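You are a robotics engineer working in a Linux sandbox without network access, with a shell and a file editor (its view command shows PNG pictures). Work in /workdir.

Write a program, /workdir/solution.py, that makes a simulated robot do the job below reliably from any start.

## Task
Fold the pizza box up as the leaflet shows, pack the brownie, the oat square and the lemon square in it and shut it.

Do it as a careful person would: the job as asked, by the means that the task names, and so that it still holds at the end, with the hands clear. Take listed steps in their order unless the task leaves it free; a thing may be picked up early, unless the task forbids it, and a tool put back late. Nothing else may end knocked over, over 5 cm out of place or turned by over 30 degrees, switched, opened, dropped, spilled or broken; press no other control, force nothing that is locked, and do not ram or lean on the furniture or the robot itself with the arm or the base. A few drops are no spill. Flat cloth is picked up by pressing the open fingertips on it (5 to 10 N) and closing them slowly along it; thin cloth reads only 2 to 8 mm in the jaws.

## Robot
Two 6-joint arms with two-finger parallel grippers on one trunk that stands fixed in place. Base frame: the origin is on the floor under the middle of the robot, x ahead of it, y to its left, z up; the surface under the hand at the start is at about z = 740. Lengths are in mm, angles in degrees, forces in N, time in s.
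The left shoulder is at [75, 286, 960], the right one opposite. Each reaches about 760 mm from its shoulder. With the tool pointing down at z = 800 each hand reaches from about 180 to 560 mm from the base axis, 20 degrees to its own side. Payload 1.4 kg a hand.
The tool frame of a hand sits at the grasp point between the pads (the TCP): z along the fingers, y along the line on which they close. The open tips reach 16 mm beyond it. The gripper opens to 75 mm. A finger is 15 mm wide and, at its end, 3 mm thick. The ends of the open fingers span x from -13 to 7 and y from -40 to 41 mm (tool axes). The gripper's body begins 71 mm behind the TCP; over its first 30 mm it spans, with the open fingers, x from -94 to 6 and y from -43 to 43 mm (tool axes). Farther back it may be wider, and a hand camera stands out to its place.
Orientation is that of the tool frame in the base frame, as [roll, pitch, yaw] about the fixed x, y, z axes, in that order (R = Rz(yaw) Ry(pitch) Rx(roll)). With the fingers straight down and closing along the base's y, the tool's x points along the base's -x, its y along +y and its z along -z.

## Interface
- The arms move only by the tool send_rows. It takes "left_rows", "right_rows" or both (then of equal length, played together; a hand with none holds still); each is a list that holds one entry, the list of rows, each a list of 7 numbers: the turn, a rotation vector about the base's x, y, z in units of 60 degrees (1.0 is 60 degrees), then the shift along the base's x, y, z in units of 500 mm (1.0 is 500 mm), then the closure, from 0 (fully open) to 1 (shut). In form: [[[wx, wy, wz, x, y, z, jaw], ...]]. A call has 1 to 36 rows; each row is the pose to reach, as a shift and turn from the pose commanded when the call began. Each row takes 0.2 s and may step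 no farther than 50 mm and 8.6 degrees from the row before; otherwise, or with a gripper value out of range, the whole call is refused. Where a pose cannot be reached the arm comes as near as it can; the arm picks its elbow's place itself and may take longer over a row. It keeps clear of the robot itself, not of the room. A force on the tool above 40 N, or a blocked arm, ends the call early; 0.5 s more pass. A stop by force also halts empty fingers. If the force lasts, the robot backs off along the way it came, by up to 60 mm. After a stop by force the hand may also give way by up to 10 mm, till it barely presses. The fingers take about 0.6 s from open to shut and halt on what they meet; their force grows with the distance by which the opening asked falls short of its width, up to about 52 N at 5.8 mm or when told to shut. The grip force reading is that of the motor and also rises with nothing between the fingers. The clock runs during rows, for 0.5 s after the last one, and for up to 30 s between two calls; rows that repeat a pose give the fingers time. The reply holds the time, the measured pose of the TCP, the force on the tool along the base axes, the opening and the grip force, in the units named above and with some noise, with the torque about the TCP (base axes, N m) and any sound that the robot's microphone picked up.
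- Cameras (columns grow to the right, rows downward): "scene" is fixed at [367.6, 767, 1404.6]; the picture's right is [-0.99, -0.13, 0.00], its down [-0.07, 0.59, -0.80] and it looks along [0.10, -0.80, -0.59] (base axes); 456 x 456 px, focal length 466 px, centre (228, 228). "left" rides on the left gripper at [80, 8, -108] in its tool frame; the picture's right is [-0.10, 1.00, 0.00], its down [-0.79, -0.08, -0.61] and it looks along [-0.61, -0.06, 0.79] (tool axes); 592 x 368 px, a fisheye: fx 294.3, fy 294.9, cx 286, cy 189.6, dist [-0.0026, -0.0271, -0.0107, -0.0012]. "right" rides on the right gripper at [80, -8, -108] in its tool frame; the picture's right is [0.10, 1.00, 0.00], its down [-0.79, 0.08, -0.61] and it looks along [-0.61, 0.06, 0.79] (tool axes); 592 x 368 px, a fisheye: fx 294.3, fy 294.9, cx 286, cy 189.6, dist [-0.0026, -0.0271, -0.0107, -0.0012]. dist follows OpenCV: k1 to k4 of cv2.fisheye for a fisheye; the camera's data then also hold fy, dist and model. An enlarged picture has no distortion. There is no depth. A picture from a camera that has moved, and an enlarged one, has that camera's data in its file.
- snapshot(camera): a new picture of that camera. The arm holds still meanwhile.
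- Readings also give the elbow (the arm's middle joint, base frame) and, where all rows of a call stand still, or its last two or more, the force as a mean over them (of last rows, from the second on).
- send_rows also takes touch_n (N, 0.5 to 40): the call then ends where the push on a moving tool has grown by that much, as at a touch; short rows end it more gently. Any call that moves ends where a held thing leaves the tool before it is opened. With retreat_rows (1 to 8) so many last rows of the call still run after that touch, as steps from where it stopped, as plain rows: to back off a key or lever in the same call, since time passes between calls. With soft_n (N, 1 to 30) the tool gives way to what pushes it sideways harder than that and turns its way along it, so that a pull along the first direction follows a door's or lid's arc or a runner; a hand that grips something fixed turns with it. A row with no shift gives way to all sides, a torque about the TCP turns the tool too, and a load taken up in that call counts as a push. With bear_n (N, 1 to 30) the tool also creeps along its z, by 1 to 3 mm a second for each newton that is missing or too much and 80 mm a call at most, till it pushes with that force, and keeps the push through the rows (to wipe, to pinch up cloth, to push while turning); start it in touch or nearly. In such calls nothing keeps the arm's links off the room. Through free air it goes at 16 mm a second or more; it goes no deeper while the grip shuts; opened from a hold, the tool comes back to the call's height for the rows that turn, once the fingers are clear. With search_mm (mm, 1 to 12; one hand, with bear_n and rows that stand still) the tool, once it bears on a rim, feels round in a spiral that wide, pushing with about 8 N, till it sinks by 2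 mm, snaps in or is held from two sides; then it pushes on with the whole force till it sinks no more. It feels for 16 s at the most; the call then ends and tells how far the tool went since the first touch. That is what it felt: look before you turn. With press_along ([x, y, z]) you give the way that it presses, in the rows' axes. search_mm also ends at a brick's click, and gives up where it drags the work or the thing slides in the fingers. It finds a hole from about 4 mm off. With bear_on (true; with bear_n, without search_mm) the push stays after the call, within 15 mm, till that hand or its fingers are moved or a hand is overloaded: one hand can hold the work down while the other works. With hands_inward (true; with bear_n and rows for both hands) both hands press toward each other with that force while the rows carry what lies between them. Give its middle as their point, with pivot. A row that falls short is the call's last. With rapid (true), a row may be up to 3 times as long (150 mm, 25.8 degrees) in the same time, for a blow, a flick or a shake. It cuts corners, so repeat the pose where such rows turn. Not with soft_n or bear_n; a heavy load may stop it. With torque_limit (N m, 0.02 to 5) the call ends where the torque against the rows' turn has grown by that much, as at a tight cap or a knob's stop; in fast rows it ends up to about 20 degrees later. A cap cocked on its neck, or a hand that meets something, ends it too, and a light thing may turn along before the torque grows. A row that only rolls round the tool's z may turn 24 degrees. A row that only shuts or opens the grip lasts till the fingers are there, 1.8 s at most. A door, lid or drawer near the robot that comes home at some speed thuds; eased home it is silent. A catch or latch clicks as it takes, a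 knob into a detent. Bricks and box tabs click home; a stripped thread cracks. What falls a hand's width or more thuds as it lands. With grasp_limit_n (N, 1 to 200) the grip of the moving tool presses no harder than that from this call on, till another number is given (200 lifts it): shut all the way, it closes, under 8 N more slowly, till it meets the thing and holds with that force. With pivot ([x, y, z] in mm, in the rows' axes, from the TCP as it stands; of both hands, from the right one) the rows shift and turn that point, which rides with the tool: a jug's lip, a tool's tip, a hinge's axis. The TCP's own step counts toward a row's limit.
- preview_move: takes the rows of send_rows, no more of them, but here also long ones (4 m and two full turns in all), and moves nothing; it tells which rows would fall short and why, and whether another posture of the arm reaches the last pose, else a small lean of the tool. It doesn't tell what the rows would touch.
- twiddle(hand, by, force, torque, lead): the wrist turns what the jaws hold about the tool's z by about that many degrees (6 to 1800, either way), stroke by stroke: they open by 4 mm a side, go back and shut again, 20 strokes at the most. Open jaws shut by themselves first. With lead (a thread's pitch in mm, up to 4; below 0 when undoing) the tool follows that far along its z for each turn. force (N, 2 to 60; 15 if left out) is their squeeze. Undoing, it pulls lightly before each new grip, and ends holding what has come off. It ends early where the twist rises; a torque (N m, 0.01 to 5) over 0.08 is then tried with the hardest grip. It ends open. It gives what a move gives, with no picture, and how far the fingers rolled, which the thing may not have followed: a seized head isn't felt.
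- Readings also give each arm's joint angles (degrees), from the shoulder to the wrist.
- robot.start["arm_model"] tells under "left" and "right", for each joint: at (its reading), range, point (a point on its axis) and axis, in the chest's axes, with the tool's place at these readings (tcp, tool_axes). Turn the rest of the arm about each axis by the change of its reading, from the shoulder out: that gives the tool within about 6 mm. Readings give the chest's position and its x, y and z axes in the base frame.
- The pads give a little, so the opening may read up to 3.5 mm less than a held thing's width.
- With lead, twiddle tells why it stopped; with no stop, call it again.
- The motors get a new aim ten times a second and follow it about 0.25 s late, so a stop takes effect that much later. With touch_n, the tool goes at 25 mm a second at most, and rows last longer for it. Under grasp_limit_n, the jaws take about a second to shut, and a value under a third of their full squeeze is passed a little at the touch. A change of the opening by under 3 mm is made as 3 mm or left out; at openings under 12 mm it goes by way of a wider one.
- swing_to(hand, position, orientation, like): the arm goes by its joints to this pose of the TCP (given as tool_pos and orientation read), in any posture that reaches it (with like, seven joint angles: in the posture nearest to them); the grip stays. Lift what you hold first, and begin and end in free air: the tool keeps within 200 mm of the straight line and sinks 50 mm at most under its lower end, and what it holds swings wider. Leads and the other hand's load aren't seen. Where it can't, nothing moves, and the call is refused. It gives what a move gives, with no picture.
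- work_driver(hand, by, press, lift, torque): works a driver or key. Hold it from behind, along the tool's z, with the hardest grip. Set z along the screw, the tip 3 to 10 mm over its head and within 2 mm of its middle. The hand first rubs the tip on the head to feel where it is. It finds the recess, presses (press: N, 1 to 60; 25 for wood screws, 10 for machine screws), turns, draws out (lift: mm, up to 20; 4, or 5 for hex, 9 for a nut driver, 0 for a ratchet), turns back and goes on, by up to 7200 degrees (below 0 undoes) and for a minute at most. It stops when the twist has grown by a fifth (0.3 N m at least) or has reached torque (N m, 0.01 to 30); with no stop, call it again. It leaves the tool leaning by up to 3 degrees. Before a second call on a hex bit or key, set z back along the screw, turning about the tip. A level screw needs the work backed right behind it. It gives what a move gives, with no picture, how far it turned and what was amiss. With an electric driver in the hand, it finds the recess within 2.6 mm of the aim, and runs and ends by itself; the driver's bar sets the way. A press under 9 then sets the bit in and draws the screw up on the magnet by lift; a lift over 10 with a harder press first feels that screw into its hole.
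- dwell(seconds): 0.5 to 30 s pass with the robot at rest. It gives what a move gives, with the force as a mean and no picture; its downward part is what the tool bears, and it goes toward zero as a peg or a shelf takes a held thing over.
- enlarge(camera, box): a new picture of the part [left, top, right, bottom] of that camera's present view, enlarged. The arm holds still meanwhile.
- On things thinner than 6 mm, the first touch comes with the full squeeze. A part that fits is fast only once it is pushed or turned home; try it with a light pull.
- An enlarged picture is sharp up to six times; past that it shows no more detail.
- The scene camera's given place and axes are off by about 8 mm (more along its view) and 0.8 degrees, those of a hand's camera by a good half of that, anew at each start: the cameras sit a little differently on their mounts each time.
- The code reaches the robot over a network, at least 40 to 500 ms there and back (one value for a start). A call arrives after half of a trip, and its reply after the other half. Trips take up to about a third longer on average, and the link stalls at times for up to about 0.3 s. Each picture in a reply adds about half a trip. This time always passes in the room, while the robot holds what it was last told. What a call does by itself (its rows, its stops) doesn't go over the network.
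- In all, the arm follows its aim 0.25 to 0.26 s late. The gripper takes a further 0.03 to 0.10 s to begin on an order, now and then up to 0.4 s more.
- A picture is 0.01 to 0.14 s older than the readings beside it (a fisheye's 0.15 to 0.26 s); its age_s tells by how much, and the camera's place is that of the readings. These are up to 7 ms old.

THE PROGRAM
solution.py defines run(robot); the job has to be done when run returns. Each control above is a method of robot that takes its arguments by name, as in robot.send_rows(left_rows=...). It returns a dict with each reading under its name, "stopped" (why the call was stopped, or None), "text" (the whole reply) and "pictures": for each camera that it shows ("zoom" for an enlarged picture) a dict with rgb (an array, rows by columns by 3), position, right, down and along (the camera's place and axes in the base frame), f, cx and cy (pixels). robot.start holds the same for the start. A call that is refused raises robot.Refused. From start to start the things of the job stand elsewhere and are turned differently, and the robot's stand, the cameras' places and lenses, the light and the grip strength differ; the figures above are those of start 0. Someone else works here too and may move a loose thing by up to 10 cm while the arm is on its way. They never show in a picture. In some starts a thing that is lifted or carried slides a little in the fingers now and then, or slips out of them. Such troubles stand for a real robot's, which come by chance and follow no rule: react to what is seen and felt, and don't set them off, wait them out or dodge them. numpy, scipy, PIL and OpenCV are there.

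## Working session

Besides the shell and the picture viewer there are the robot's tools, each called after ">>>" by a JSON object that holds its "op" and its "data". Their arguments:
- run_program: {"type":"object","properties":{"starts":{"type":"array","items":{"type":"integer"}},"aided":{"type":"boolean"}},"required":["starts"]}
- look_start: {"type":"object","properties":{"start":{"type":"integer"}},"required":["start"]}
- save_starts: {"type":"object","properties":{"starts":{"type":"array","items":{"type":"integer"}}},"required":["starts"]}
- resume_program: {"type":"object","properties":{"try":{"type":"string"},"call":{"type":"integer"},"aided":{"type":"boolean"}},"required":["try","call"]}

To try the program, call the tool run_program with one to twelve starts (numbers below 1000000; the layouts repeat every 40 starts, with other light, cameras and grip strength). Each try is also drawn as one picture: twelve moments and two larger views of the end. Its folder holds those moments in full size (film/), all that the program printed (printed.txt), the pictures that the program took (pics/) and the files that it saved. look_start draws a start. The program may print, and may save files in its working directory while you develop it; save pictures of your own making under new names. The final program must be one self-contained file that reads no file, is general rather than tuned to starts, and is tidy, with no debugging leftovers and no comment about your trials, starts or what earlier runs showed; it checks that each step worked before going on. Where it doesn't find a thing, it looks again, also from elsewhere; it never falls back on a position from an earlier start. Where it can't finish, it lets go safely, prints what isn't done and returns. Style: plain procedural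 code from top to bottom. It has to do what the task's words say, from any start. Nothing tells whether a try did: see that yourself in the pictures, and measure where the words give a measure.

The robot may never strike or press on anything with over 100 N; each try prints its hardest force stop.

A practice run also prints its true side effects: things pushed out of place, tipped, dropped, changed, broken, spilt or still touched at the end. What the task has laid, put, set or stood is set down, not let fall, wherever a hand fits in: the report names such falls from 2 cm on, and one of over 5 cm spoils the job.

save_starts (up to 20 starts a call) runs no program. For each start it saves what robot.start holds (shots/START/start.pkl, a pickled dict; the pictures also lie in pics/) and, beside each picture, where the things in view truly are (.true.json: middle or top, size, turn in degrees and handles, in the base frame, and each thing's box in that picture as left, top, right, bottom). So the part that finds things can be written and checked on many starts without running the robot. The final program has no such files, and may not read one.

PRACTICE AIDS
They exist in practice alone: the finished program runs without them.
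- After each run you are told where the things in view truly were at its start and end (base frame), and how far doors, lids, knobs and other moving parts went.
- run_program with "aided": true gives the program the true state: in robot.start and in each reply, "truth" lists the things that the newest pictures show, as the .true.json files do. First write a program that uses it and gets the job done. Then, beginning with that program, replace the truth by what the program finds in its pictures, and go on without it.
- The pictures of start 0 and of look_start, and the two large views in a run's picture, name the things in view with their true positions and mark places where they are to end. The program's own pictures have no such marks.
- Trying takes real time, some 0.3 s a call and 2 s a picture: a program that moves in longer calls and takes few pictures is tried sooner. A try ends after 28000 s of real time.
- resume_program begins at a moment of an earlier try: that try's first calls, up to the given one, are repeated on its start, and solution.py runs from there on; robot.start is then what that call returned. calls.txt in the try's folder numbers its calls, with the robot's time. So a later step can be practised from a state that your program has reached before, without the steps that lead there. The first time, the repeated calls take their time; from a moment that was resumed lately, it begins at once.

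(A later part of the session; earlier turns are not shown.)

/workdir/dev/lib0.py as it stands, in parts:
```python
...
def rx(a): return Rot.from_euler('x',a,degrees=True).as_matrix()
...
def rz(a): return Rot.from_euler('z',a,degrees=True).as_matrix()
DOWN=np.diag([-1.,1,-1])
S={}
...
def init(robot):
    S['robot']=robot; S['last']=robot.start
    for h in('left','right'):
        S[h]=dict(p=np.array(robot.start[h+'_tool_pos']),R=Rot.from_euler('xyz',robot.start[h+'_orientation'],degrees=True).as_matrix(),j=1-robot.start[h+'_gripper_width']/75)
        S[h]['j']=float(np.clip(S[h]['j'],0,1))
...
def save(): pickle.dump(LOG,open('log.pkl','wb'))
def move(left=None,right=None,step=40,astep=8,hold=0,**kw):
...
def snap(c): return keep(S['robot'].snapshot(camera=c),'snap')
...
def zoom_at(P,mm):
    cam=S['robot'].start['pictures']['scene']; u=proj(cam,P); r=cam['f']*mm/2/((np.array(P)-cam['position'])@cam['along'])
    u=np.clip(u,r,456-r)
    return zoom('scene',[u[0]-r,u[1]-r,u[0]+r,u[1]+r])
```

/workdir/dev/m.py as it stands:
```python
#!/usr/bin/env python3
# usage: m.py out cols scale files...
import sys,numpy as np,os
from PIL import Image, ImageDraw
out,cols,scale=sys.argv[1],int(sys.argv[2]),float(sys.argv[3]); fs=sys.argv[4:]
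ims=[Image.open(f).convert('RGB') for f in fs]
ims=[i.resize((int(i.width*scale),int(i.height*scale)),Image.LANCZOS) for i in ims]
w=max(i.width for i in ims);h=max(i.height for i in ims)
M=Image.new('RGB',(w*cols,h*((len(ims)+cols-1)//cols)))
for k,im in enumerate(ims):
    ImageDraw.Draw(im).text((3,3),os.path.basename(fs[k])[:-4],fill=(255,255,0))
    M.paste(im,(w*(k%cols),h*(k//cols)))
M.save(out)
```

View /workdir/tmp/a.png

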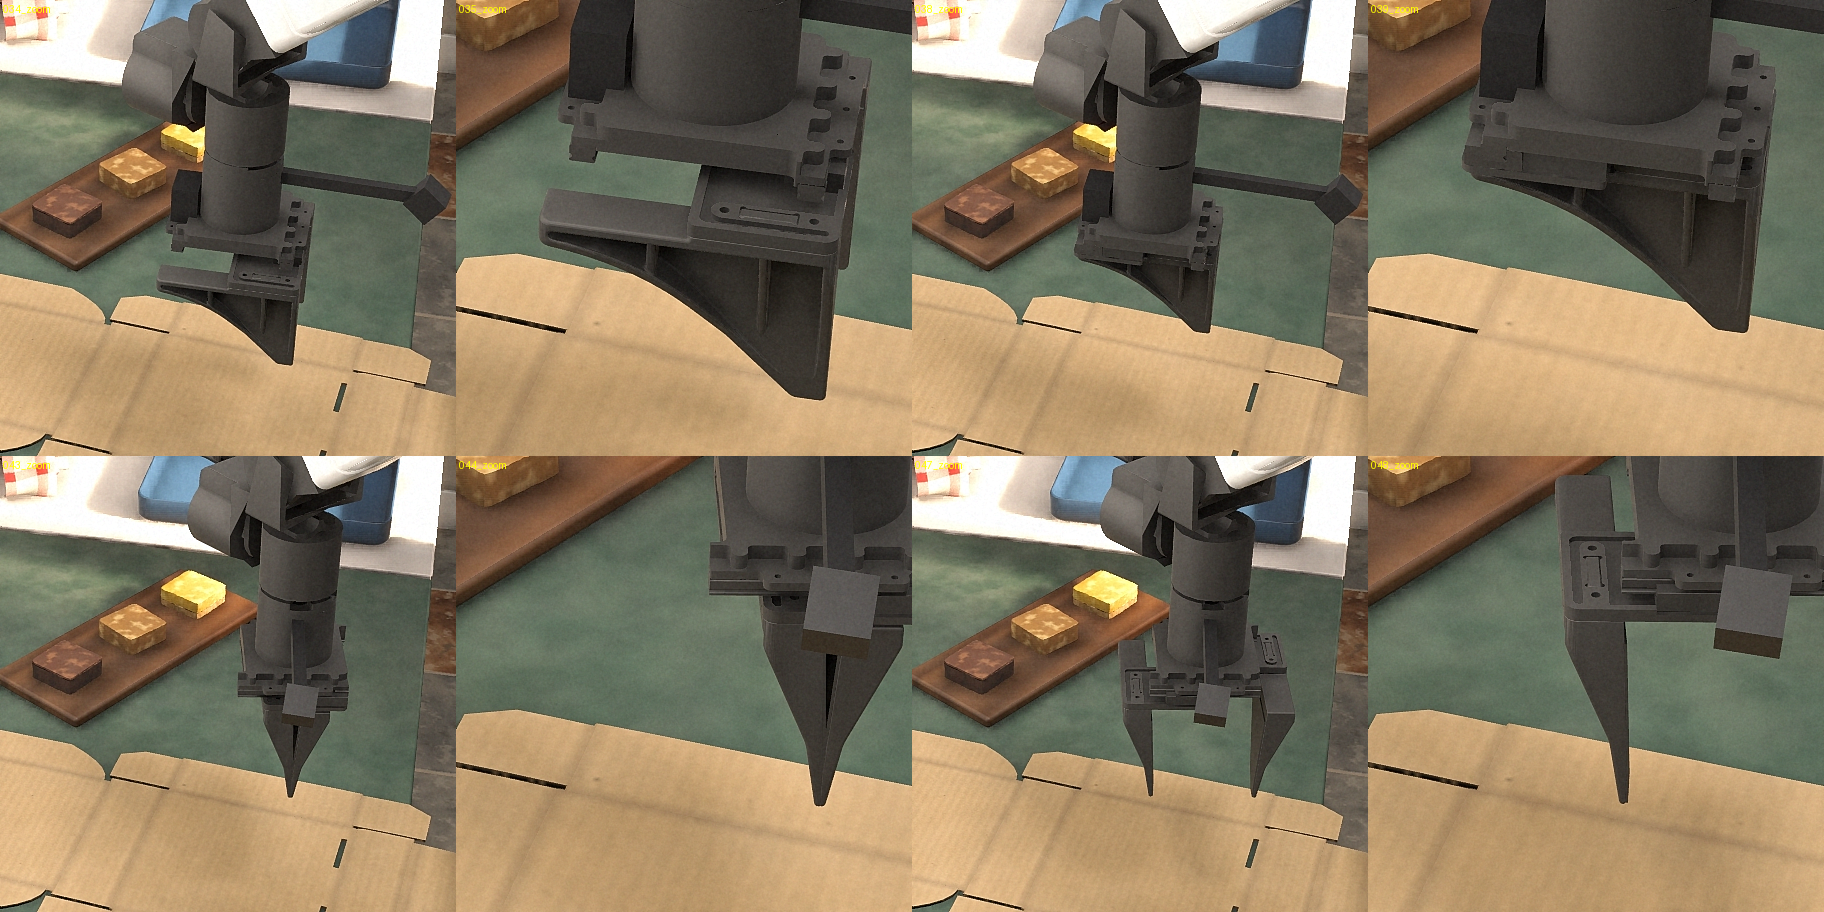

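View /workdir/tmp/b.png

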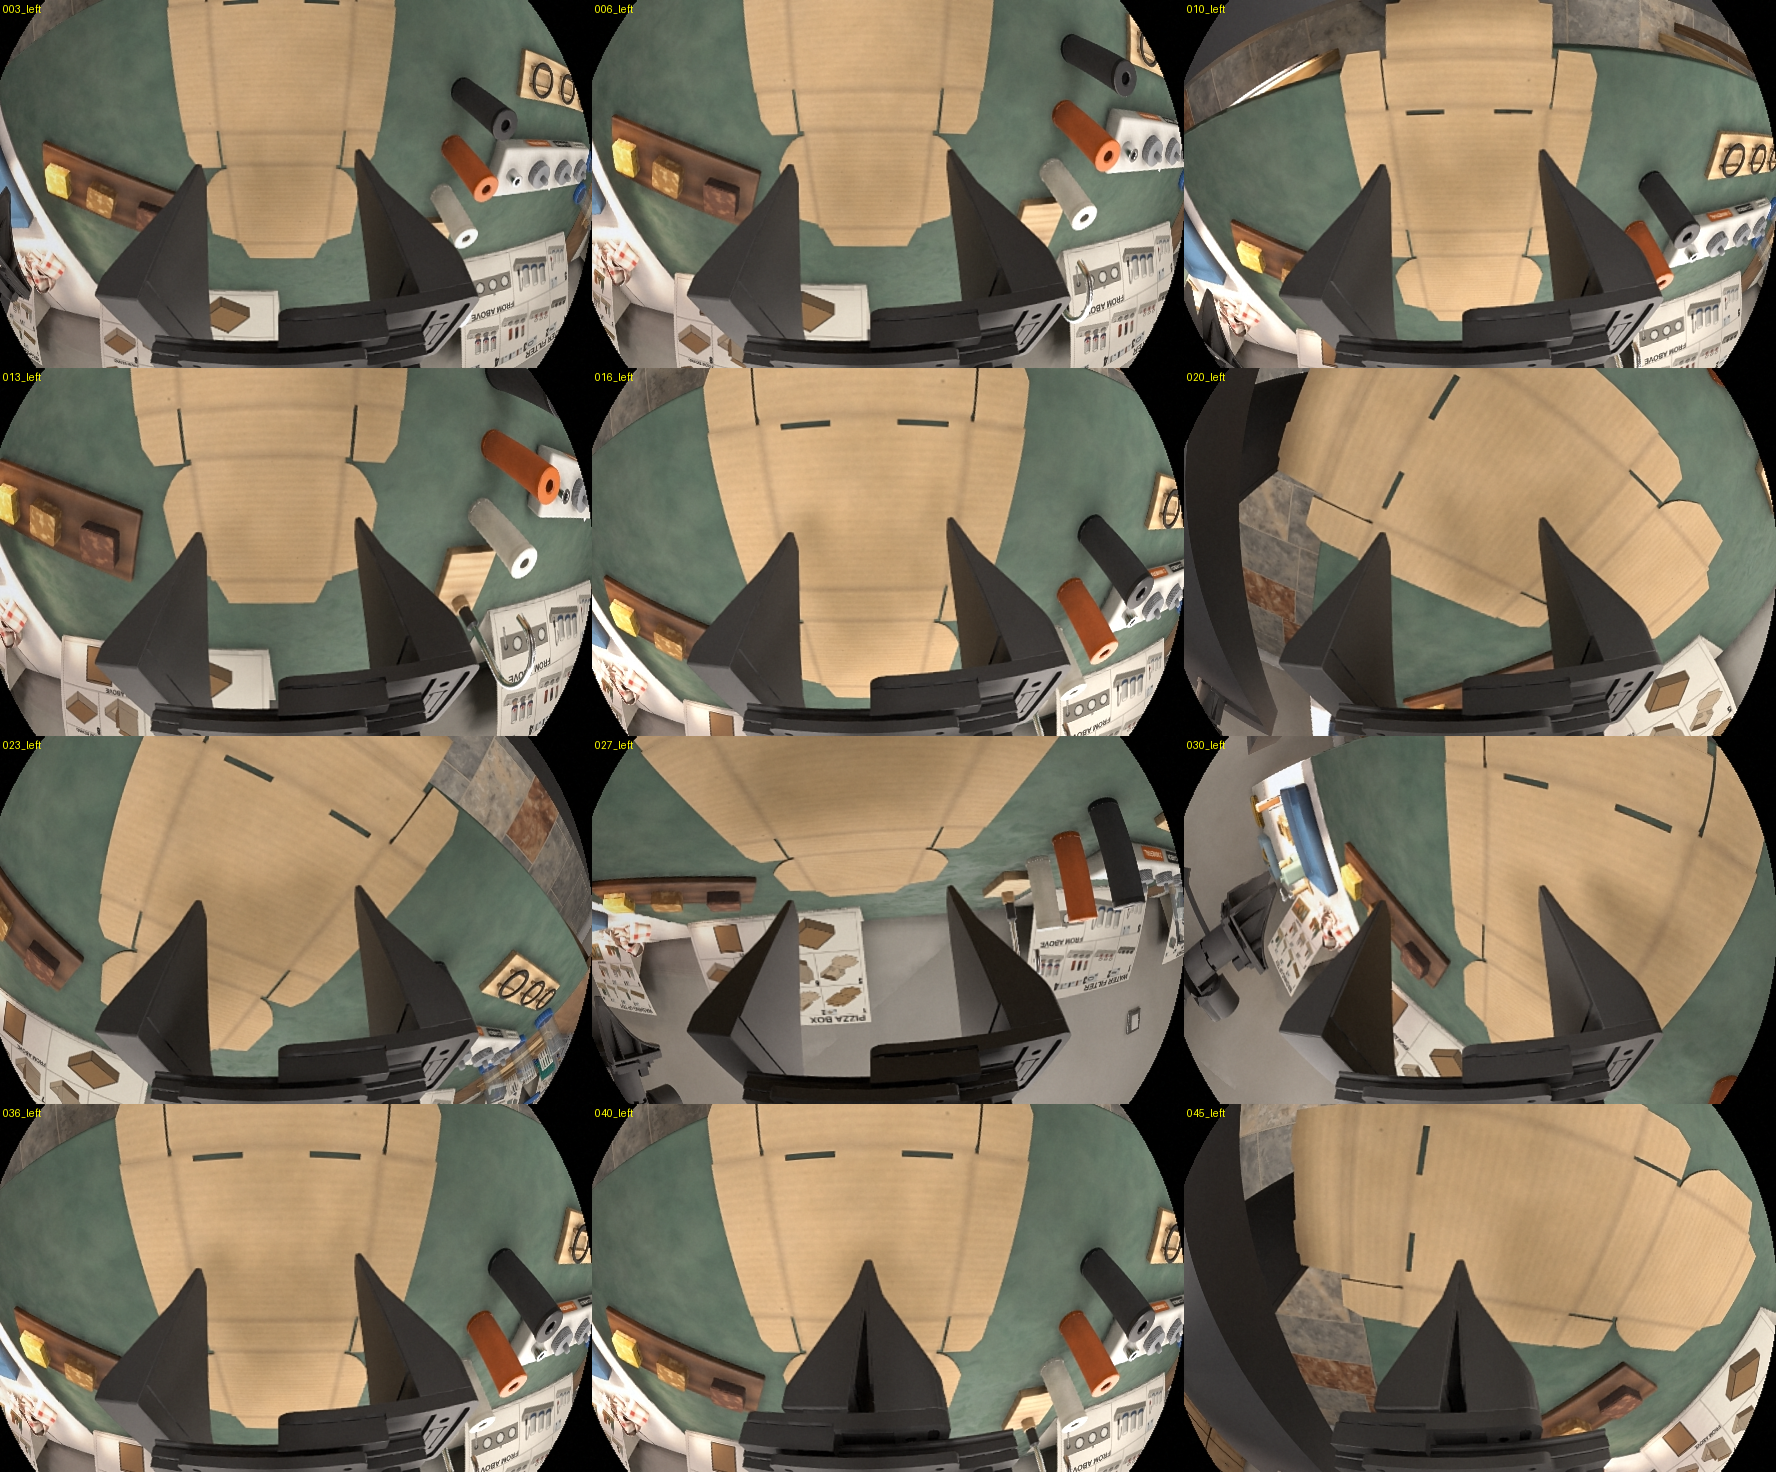

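```bash
cd /workdir; cat > dev/vis0.py <<'E'
import numpy as np, cv2, pickle
from scipy.spatial.transform import Rotation as Rot
from PIL import Image
def project(cam,P):
    d=(np.asarray(P,float)-cam['position'])@np.array([cam['right'],cam['down'],cam['along']]).T
    if cam.get('model')=='fisheye':
        r=np.hypot(d[...,0],d[...,1])+1e-9; t=np.arctan2(r,d[...,2]); k=cam['dist']
        s=t*(1+k[0]*t**2+k[1]*t**4+k[2]*t**6+k[3]*t**8)/r
        return np.stack([cam['cx']+cam['f']*d[...,0]*s,cam['cy']+cam['fy']*d[...,1]*s],-1)
    return np.stack([cam['cx']+cam['f']*d[...,0]/d[...,2],cam['cy']+cam.get('fy',cam['f'])*d[...,1]/d[...,2]],-1)
def rect(cam,c,yaw,xs,ys,z=743,off=0.5):
    a=np.radians(yaw);X,Y=np.meshgrid(xs,ys)
    P=np.stack([c[0]+X*np.cos(a)-Y*np.sin(a),c[1]+X*np.sin(a)+Y*np.cos(a),0*X+z],-1)
    u=(project(cam,P)-off).astype('f4')
    return cv2.remap(cam['rgb'],u[...,0],u[...,1],cv2.INTER_CUBIC)
E
python3 - <<'E'
import sys; sys.path.insert(0,'dev')
from vis0 import *
L=pickle.load(open('runs/004_start5/log.pkl','rb'))
cams=[r['pictures'] for t,r,_ in L if r['pictures']]
xs=np.arange(-150,150,.7);ys=np.arange(350,-210,-.7)
ims=[]
for i in (0,4,5,7):
    c=list(cams[i].values())[0]
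    print({k:v for k,v in c.items() if k!='rgb'})
    im=rect(c,[356.3,114.2],-95.3,xs,ys)
    for x in(-76.5,76.5,-123.7,123.7): im[::4,int((x+150)/.7)]=(255,0,0)
    for y in(-81.6,81.6,-128.6,-135.3,128.9): im[int((350-y)/.7),::4]=(255,0,0)
    ims.append(im)
Image.fromarray(np.hstack(ims)).save('tmp/a.png')
print(L[2][1].keys()); print([t for t in L[2][1]['truth']][:3])
E
```

```text
{'position': array([ 273.9,  119.8, 1068.1]), 'right': array([ 0.095 ,  0.9954, -0.0093]), 'down': array([ 0.7851, -0.0692,  0.6155]), 'along': array([ 0.6121, -0.0658, -0.788 ]), 'f': 294.3, 'cx': 286.0, 'cy': 189.6, 'fy': 294.9, 'dist': array([-0.0026, -0.0271, -0.0107, -0.0012]), 'model': 'fisheye', 'age_s': 0.232}
{'position': array([ 173.6,  120.4, 1007.5]), 'right': array([ 0.1016,  0.9948, -0.0013]), 'down': array([ 0.7956, -0.0805,  0.6004]), 'along': array([ 0.5972, -0.062 , -0.7996]), 'f': 294.3, 'cx': 286.0, 'cy': 189.6, 'fy': 294.9, 'dist': array([-0.0026, -0.0271, -0.0107, -0.0012]), 'model': 'fisheye', 'age_s': 0.241}
{'position': array([ 173.6,  120.4, 1007.5]), 'right': array([ 0.1016,  0.9948, -0.0013]), 'down': array([ 0.7956, -0.0805,  0.6004]), 'along': array([ 0.5972, -0.062 , -0.7996]), 'f': 275.7, 'cx': 258.6, 'cy': 310.6, 'age_s': 0.218}
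{'position': array([ 400.2,  121.3, 1006.4]), 'right': array([ 0.0959,  0.9953, -0.0084]), 'down': array([ 0.7808, -0.07  ,  0.6208]), 'along': array([ 0.6174, -0.0661, -0.784 ]), 'f': 275.7, 'cx': 258.6, 'cy': 310.6, 'age_s': 0.22}
dict_keys(['stopped', 'text', 'taken', 'truth', 'pictures'])
[{'name': 'pizza box', 'centre': [356.0, 114.0, 741.0], 'size': [153.0, 163.0, 3.0], 'yaw': -95.0, 'tilt': 0, 'foot_top_z': [740.0, 743.0]}, {'name': 'brownie', 'centre': [549.0, -105.0, 761.0], 'size': [48.0, 48.0, 19.0], 'yaw': 153.0, 'tilt': 0, 'foot_top_z': [752.0, 771.0]}, {'name': 'pizza box inside', 'top': [357.0, 114.0, 743.0], 'size': [126.0, 126.0], 'yaw': -95.0}]
```

View /workdir/tmp/a.png

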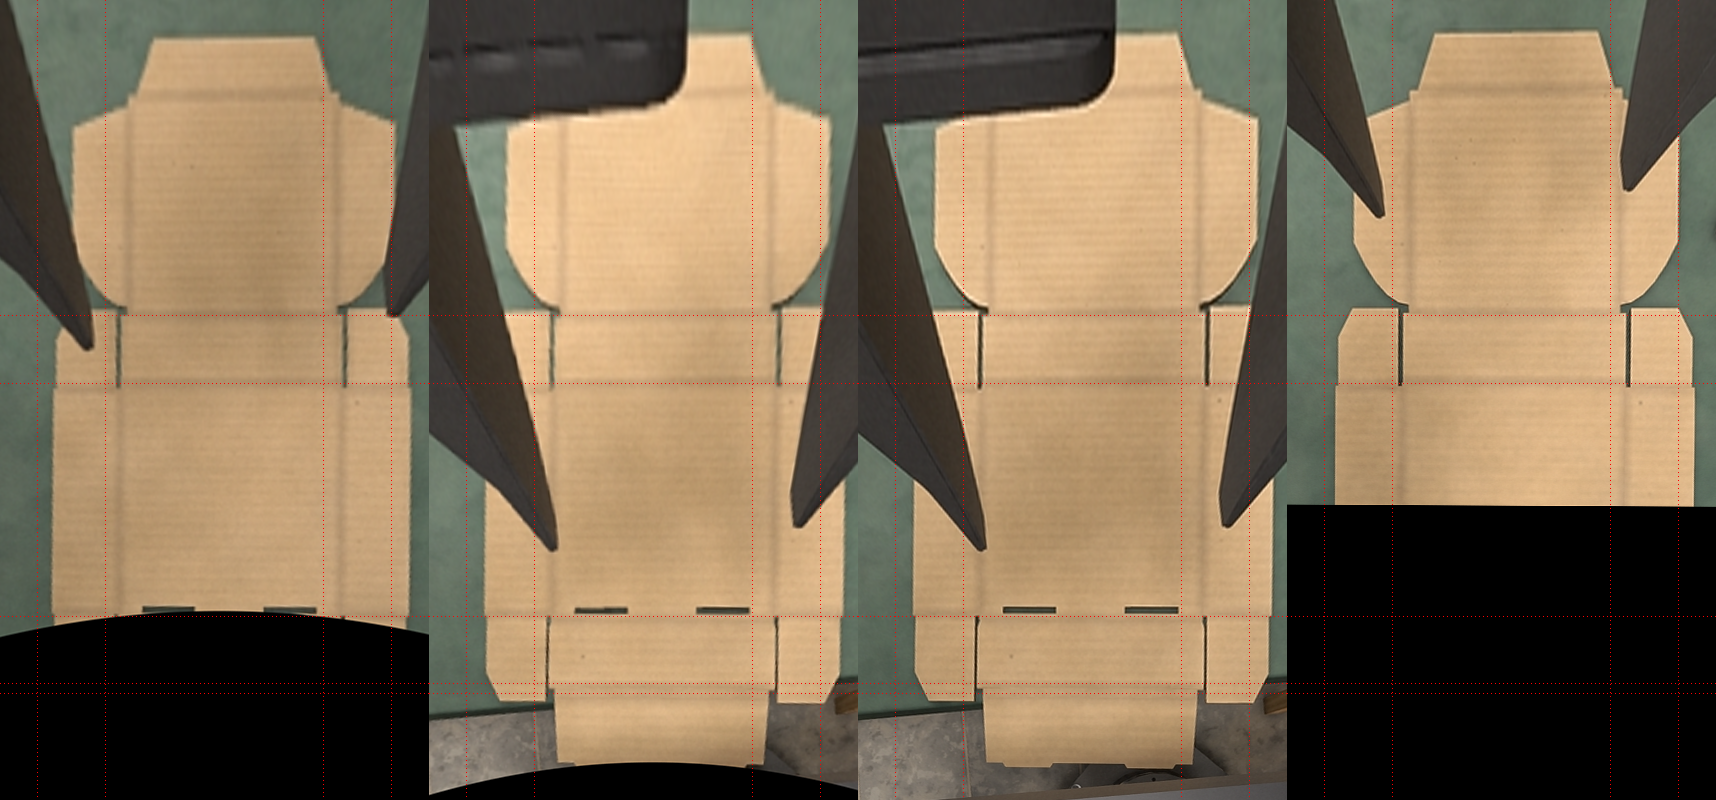

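```bash
cd /workdir; cat dev/lib0.py > solution.py; cat >> solution.py <<'E'
def run(robot):
    init(robot)
    move(left=([200,420,1000],DOWN,0))
    b=[t for t in robot.start['truth'] if t['name']=='pizza box'][0]
    R=rz(b['yaw'])
    for y in(-130,-10,110,230,300):
        for x in(-65,65): zoom_at(np.array(b['centre'])+R@[x,y,0],165)
    # gripper from the side, against the table
    p=np.array([400,330,830])
    for R,j in ((rx(-28)@DOWN,1),(rx(-28)@rz(-90)@DOWN,0.5)):
        r=move(left=(p,R,j),hold=4)
        print(r['text'])
        zoom_at(p+R@[-30,0,-70],300);zoom_at(p+R@[-30,0,-30],150)
    save()
E
```

```text
(no output)
```

>>> {"op": "run_program", "data": {"starts": [1], "aided": true}}

```text
start 1: the program ran to its end; ended at 10 s after 17 calls; force stops 0; side effects: none; picture: runs/005_start1/film.png
truly, at the start (base frame, mm): pizza box middle [383.0, 165.0, 741.0], turned -89.0 degrees; brownie middle [553.0, -256.0, 761.0], turned 12.0 degrees; pizza box inside top [385.0, 165.0, 743.0], turned -89.0 degrees; oat square middle [540.0, -167.0, 761.0], turned 2.0 degrees; lemon square middle [527.0, -78.0, 761.0], turned 11.0 degrees; pizza box right front ear middle [277.0, 63.0, 741.0], turned to -0.0 degrees (shut 90.0, open 0.0); pizza box front wall middle [278.0, 163.0, 741.0], turned to -0.0 degrees (shut 90.0, open 0.0); pizza box right side middle [384.0, 64.0, 741.0], turned to -0.0 degrees (shut 90.0, open 0.0); pizza box wall top middle [251.0, 163.0, 741.0], turned to -0.0 degrees (shut 90.0, open 0.0); pizza box inner wall middle [224.0, 163.0, 741.0], turned to -0.0 degrees (shut 90.0, open 0.0); pizza box left front ear middle [275.0, 263.0, 741.0], turned to -0.0 degrees (shut 90.0, open 0.0);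 pizza box left side middle [382.0, 265.0, 741.0], turned to -0.0 degrees (shut 90.0, open 0.0); blue tray middle [414.0, -488.0, 755.0], turned -90.0 degrees; pizza box right back ear middle [489.0, 66.0, 741.0], turned to 0.0 degrees (shut 90.0, open 0.0); pizza box back wall middle [488.0, 166.0, 741.0], turned to -0.0 degrees (shut 90.0, open 0.0); pizza box left back ear middle [487.0, 266.0, 741.0], turned to 0.0 degrees (shut 90.0, open 0.0)
truly, at the end (base frame, mm): pizza box middle [383.0, 165.0, 741.0], turned -89.0 degrees; brownie middle [553.0, -256.0, 761.0], turned 12.0 degrees; pizza box inside top [385.0, 165.0, 743.0], turned -89.0 degrees; oat square middle [540.0, -167.0, 761.0], turned 2.0 degrees; lemon square middle [527.0, -78.0, 761.0], turned 11.0 degrees; carbon cartridge middle [389.0, 395.0, 790.0], turned -90.0 degrees; mineral cartridge middle [474.0, 395.0, 790.0], turned -90.0 degrees; pizza box left side middle [382.0, 265.0, 741.0], turned to -0.0 degrees (shut 90.0, open 0.0); pizza box left back ear middle [487.0, 266.0, 741.0], turned to 0.0 degrees (shut 90.0, open 0.0); pizza box left front ear middle [275.0, 263.0, 741.0], turned to -0.0 degrees (shut 90.0, open 0.0); sediment cartridge middle [559.0, 395.0, 790.0], turned -90.0 degrees; pizza box back wall middle [488.0, 166.0, 741.0], turned to -0.0 degrees (shut 90.0, open 0.0); pizza box left lid wing middle [590.0, 257.0, 741.0], turned to 0.0 degrees (shut 90.0, open 0.0); pizza box front wall middle [278.0, 163.0, 741.0], turned to -0.0 degrees (shut 90.0, open 0.0); seal ring middle [349.0, 543.0, 762.0], turned -90.0 degrees; pizza box wall top middle [251.0, 163.0, 741.0], turned to -0.0 degrees (shut 90.0, open 0.0)
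truly, parts that move: pizza box right front ear turns from 90 (shut) to 0 (open) degrees: -0 at the start, -0 to -0 on the way, -0 at the end; pizza box front wall turns from 90 (shut) to 0 (open) degrees: -0 at the start, -0 to -0 on the way, -0 at the end; pizza box right side turns from 90 (shut) to 0 (open) degrees: -0 at the start, -0 to -0 on the way, -0 at the end; pizza box wall top turns from 90 (shut) to 0 (open) degrees: -0 at the start, -0 to -0 on the way, -0 at the end; pizza box inner wall turns from 90 (shut) to 0 (open) degrees: -0 at the start, -0 to -0 on the way, -0 at the end; pizza box left front ear turns from 90 (shut) to 0 (open) degrees: -0 at the start, -0 to -0 on the way, -0 at the end; pizza box left side turns from 90 (shut) to 0 (open) degrees: -0 at the start, -0 to -0 on the way, -0 at the end; pizza box right back ear turns from 90 (shut) to 0 (open) degrees: 0 at the start, 0 to 0 on the way, 0 at the end
time: 6.0
left_tool_pos: [397.1, 330.9, 831.7]
left_orientation: [-152.6, -0.2, 179.7]
left_force: [-3.2, -1.5, 0.0]
left_mean force: [-3.59, -0.96, 0.47]
left_ft_torque: [-0.02, 0.04, -0.01]
left_gripper_width: 0.0
left_gripper_force: 43.3
left_joint angles: [-15.7, 38.2, 0.0, 92.8, 57.4, 63.8, -17.9]
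left_elbow: [236.2, 348.9, 1168.0]
right_tool_pos: [263.9, -465.8, 973.7]
right_orientation: [-179.1, -0.1, 179.5]
right_force: [0.1, -0.3, -1.1]
right_mean force: [0.07, 0.22, 0.07]
right_ft_torque: [-0.01, -0.03, -0.02]
right_gripper_width: 75.1
right_gripper_force: 0.1
right_joint angles: [-33.4, 5.4, 0.0, 100.5, 73.7, 90.8, -32.8]
right_elbow: [97.0, -325.0, 1223.1]
left joints allow a turn about the tool's z of: [100.0, -140.0]
chest position: [-0.2, 0.1, 959.9]
chest axes: [[1.0, 0.0, 0.0], [0.0, 1.0, 0.0], [0.0, 0.0, 1.0]]
time: 9.9
left_tool_pos: [397.7, 331.7, 827.1]
left_orientation: [-178.8, 27.8, 90.9]
left_force: [3.1, 1.4, -0.3]
left_mean force: [3.51, 0.88, -0.41]
left_ft_torque: [0.0, 0.06, -0.01]
left_gripper_width: 38.1
left_gripper_force: 0.0
left_joint angles: [-11.6, 26.8, 0.0, 107.3, 52.8, 63.0, -102.7]
left_elbow: [196.1, 328.1, 1196.2]
right_tool_pos: [263.9, -465.8, 973.7]
right_orientation: [-179.1, -0.1, 179.5]
right_force: [-0.8, -0.1, 0.8]
right_mean force: [0.03, 0.04, 0.18]
right_ft_torque: [0.0, 0.02, -0.01]
right_gripper_width: 75.1
right_gripper_force: 0.0
right_joint angles: [-33.4, 5.4, 0.0, 100.5, 73.7, 90.8, -32.8]
right_elbow: [97.0, -325.0, 1223.1]
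left joints allow a turn about the tool's z of: [10.0, -230.0]
chest position: [-0.2, 0.1, 959.9]
chest axes: [[1.0, 0.0, 0.0], [0.0, 1.0, 0.0], [0.0, 0.0, 1.0]]
```

```bash
cd /workdir; cat > tmp/t1.py <<'E'
import sys; sys.path.insert(0,'dev')
from vis0 import *
L=pickle.load(open('runs/005_start1/log.pkl','rb'))
cams=[r['pictures']['zoom'] for t,r,_ in L if r['pictures']]
xs=np.arange(-150,150,.25);ys=np.arange(360,-220,-.25)
acc=np.zeros((len(ys),len(xs),3));w=np.zeros((len(ys),len(xs),1))
for c in cams[:10]:
    im=rect(c,[383,165],-89,xs,ys); m=rect({**c,'rgb':np.full((456,456),255,'u1')},[383,165],-89,xs,ys)
    m=cv2.distanceTransform((m>250).astype('u1'),cv2.DIST_L2,3)[...,None]
    acc+=im*m;w+=m
im=(acc/np.maximum(w,1e-6)).astype('u1')
Image.fromarray(im).save('tmp/ortho.png')
Image.fromarray(np.hstack([im[:1160],im[1160:]])).resize((1800,870),Image.LANCZOS).save('tmp/a.png')
E
python3 tmp/t1.py; cd runs/005_start1/pics; ../../../dev/m.py /workdir/tmp/b.png 4 1 $(ls *zoom.png | tail -4)
```

```text
(no output)
```

View /workdir/tmp/a.png

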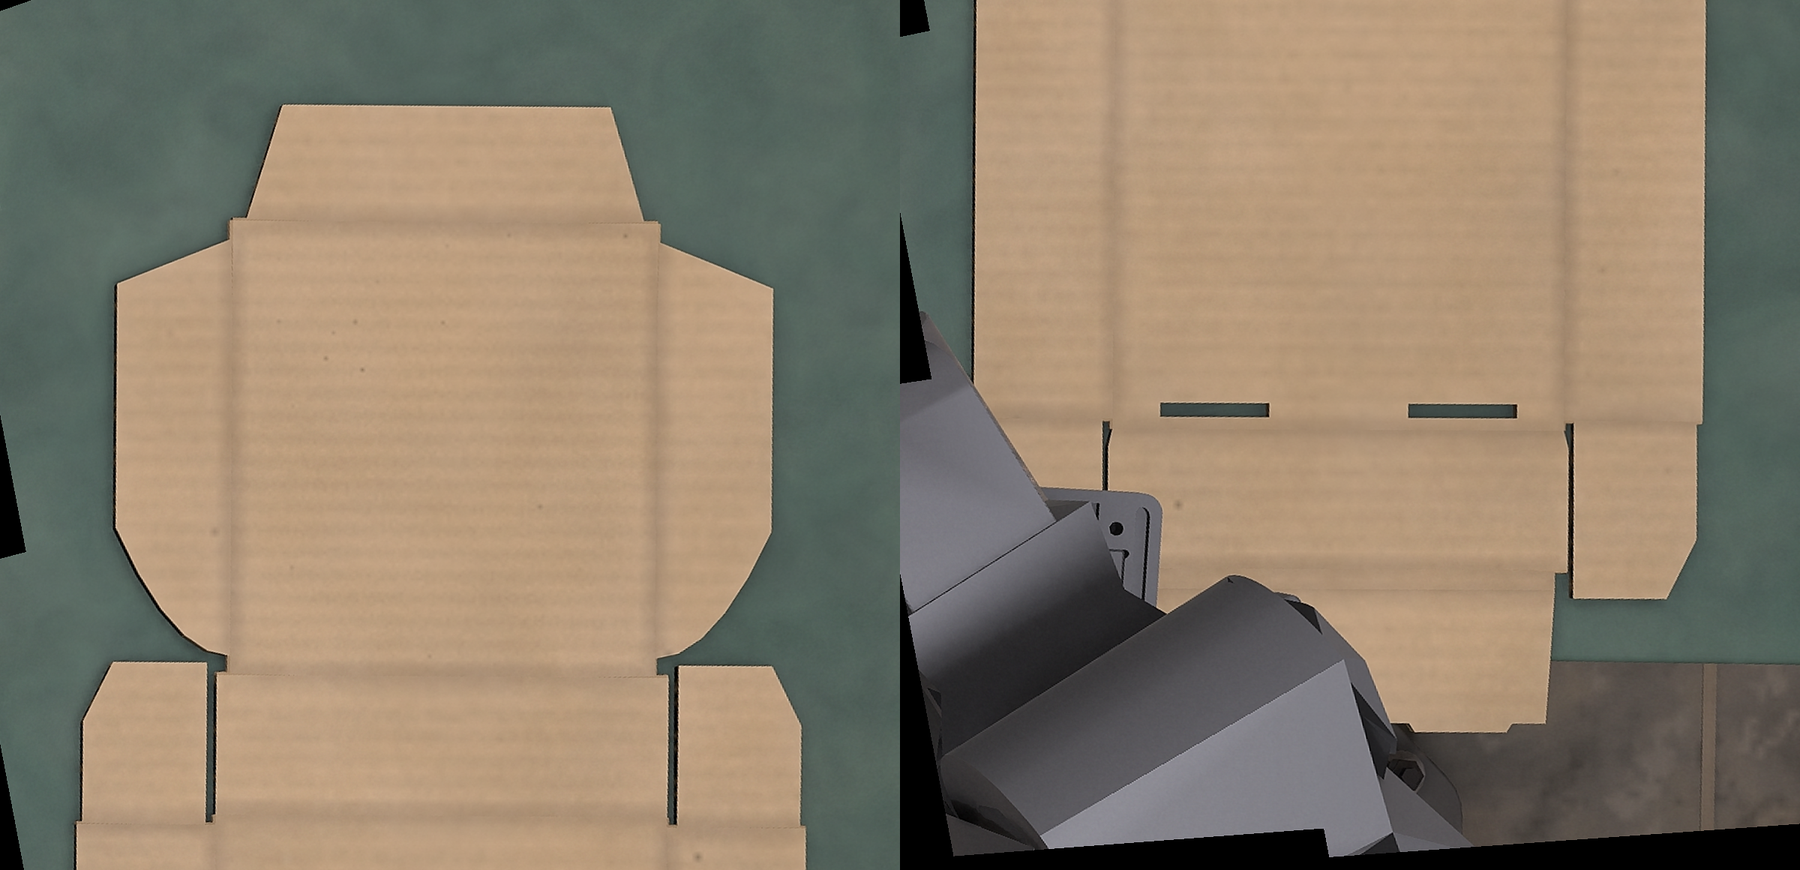

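View /workdir/tmp/b.png

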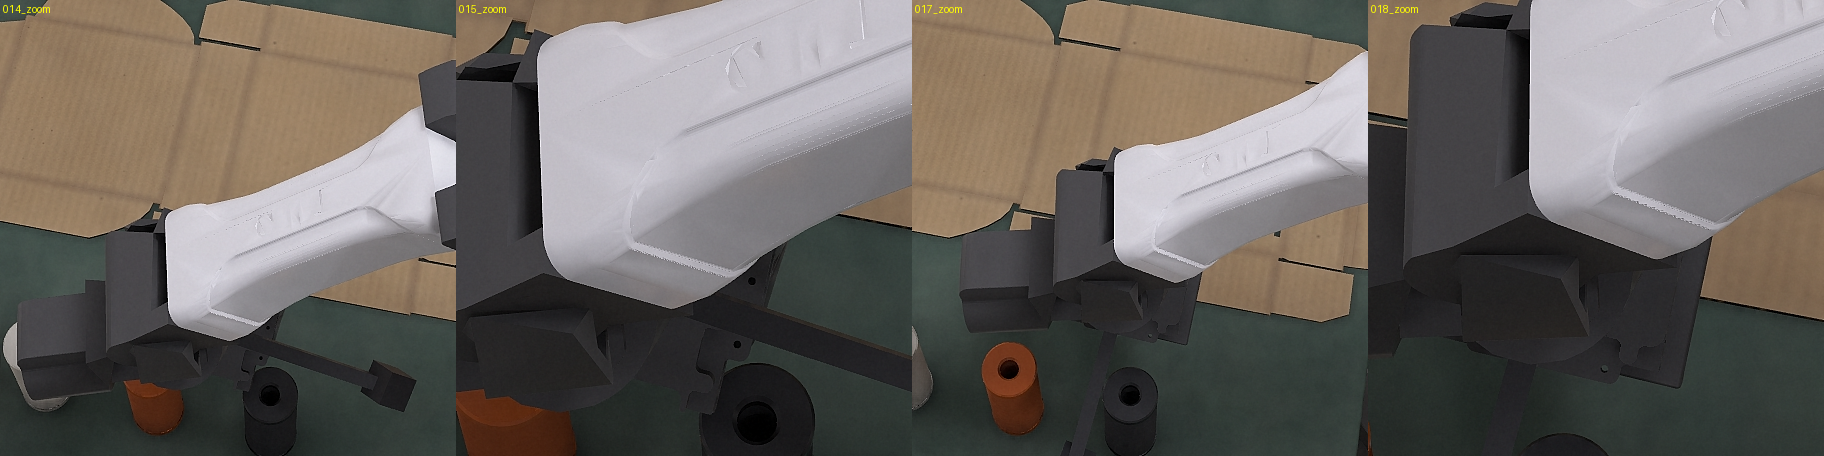

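```bash
cd /workdir
cat > dev/kin.py <<'E'
import numpy as np, pickle, json
from scipy.spatial.transform import Rotation as Rot
st=pickle.load(open('/workdir/shots/0/start.pkl','rb'))
def rodr(a,t):
    K=np.array([[0,-a[2],a[1]],[a[2],0,-a[0]],[-a[1],a[0],0]]);return np.eye(3)+np.sin(t)*K+(1-np.cos(t))*K@K
for s in (0,5,9):
  st=pickle.load(open(f'/workdir/shots/{s}/start.pkl','rb'))
  for h in('left','right'):
    m=st['arm_model'][h]; idx=[0,1,3,4,5,6]
    P=np.array(m['point'])[idx];A=np.array(m['axis'])[idx];q=np.radians(m['at'])[idx]
    tcp=np.array(m['tcp']);T=np.array(m['tool_axes']).T
    z=np.radians([0,0,90,0,90,0])
    for i in range(6):
        R=rodr(A[i]/np.linalg.norm(A[i]),z[i]-q[i])
        P[i+1:]=(P[i+1:]-P[i])@R.T+P[i];A[i+1:]=A[i+1:]@R.T;tcp=R@(tcp-P[i])+P[i];T=R@T
    np.set_printoptions(precision=2,suppress=True,linewidth=200)
    print(s,h,P.ravel(),A.ravel(),tcp,T.ravel(),sep='\n')
E
python3 dev/kin.py | head -20
```

```text
0
left
[ 60.   300.   -40.9   80.03 299.96   0.    79.96 299.93 264.03 324.97 300.01 324.03 399.   300.06 363.54 434.28 300.06 324.08]
[ 0.  0. -1. -0.  1.  0. -0.  1.  0. -0.  1. -0. -0. -0.  1. -1. -0. -0.]
[565.32 300.04 280.07]
[ 0. -0.  1. -0.  1.  0. -1. -0.  0.]
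0
right
[  60.   -300.    -40.9    80.02 -299.97    0.     80.03 -299.93  263.99  325.06 -300.    323.96  399.05 -299.96  363.43  434.36 -299.96  323.89]
[ 0.  0.  1. -0.  1.  0. -0.  1.  0. -0.  1.  0. -0. -0. -1.  1. -0. -0.]
[ 565.35 -300.03  279.95]
[-0.  0.  1. -0.  1. -0. -1. -0. -0.]
5
left
[ 60.   300.   -40.9   79.98 299.99   0.    80.   299.92 264.03 324.97 300.   324.01 398.99 299.95 363.53 434.28 300.01 324.01]
[ 0.  0. -1. -0.  1.  0. -0.  1.  0. -0.  1.  0.  0.  0.  1. -1. -0.  0.]
[565.26 299.99 280.04]
[-0. -0.  1.  0.  1.  0. -1.  0. -0.]
5
right
```

```bash
cd /workdir; cat > dev/k1.py <<'E'
import numpy as np, pickle, time, cv2
from scipy.spatial.transform import Rotation as Rot
np.set_printoptions(precision=1,suppress=True,linewidth=160)
def rot(w):
    return cv2.Rodrigues(np.asarray(w,float))[0]
def rvec(R): return Rot.from_matrix(R).as_rotvec()
def rx(a): return rot([np.radians(a),0,0])
def ry(a): return rot([0,np.radians(a),0])
def rz(a): return rot([0,0,np.radians(a)])
DOWN=np.diag([-1.,1,-1])
JI=[0,1,3,4,5,6]
Q0=np.radians([0,0,90,0,90,0])
QLO=np.radians([-148,-88,2,-88,2,-118]);QHI=np.radians([173,118,175,88,178,118])
def geom(h):
    s=1 if h=='left' else -1
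    P=np.array([[60,300*s,919.1],[80,300*s,960],[80,300*s,1224],[325,300*s,1284],[399,300*s,1284],[434.3,300*s,1284]],float)
    A=np.array([[0,0,-s],[0,1,0],[0,1,0],[0,1,0],[0,0,s],[-s,0,0]],float)
    return P,A,np.array([565.3,300*s,1240]),np.array([[0,0,1],[0,1,0],[-1,0,0.]])
G={h:geom(h) for h in('left','right')}
def fk(h,q,full=False):
    P,A,t,T=G[h];R=np.eye(3);o=np.zeros(3);ps=[];ax=[]
    for i in range(6):
        p=R@P[i]+o;ps.append(p);ax.append(R@A[i])
        R=R@rot(A[i]*(q[i]-Q0[i]));o=p-R@P[i]
    if full: return R@t+o,R@T,np.array(ps),np.array(ax)
    return R@t+o,R@T
def ik(h,p,R,q=None,n=40):
    if q is None:
        s=1 if h=='left' else -1
        a=-s*np.arctan2(p[1]-300*s,p[0]-60);q=np.array([a,.5,1.6,1.,1.57,0])
    q=q.copy()
    for _ in range(n):
        t,T,ps,ax=fk(h,q,True)
        e=np.r_[p-t,200*cv2.Rodrigues(R@T.T)[0].ravel()]
        if np.linalg.norm(e)<.05: break
        J=np.vstack([np.cross(ax,t-ps).T,200*ax.T])
        d=np.linalg.solve(J.T@J+25*np.eye(6),J.T@e); d*=min(1,.5/np.abs(d).max())
        q=np.clip(q+d,QLO,QHI)
    return q,np.linalg.norm(e)
def margin(q): return np.degrees(np.minimum(q-QLO,QHI-q)).min()
E
cat dev/k1.py > solution.py; sed -n '8,$p' dev/lib0.py >> solution.py; cat >> solution.py <<'E'
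def run(robot):
    init(robot)
    b=[t for t in robot.start['truth'] if t['name']=='pizza box'][0]
    c=np.array(b['centre']);rng=np.random.default_rng(1)
    home={'left':[250,330,980],'right':[250,-330,980]}
    move(left=(home['left'],DOWN,1),right=(home['right'],DOWN,1))
    for h in('left','right'):
        n=0
        while n<22:
            p=c+[rng.uniform(-90,90),rng.uniform(-90,60),rng.uniform(70,170)]
            R=rot(np.r_[rng.uniform(-.6,.6,2),0])@rz(rng.uniform(-70,70)+(30 if h=='right' else -30))@DOWN
            q,e=ik(h,p,R)
            if e>.1 or margin(q)<8: continue
            ok=True
            w=rvec(R@S[h]['R'].T)
            for t in np.linspace(0,1,8):
                q1,e=ik(h,S[h]['p']*(1-t)+p*t,rot(w*t)@S[h]['R'])
                ok&=e<.1 and margin(q1)>1
            if not ok: continue
            n+=1
            r=move(**{h:(p,R,n%2)},hold=2)
            print(h,np.array(r[h+'_tool_pos'])-p,np.array(r[h+'_joint angles'])[JI]-np.degrees(q),np.array(r[h+'_force']),r['stopped'],r['text'].split('chest axes')[1][55:])
            snap(h)
        move(**{h:(home[h],DOWN,1)})
    save()
E
```

```text
(no output)
```

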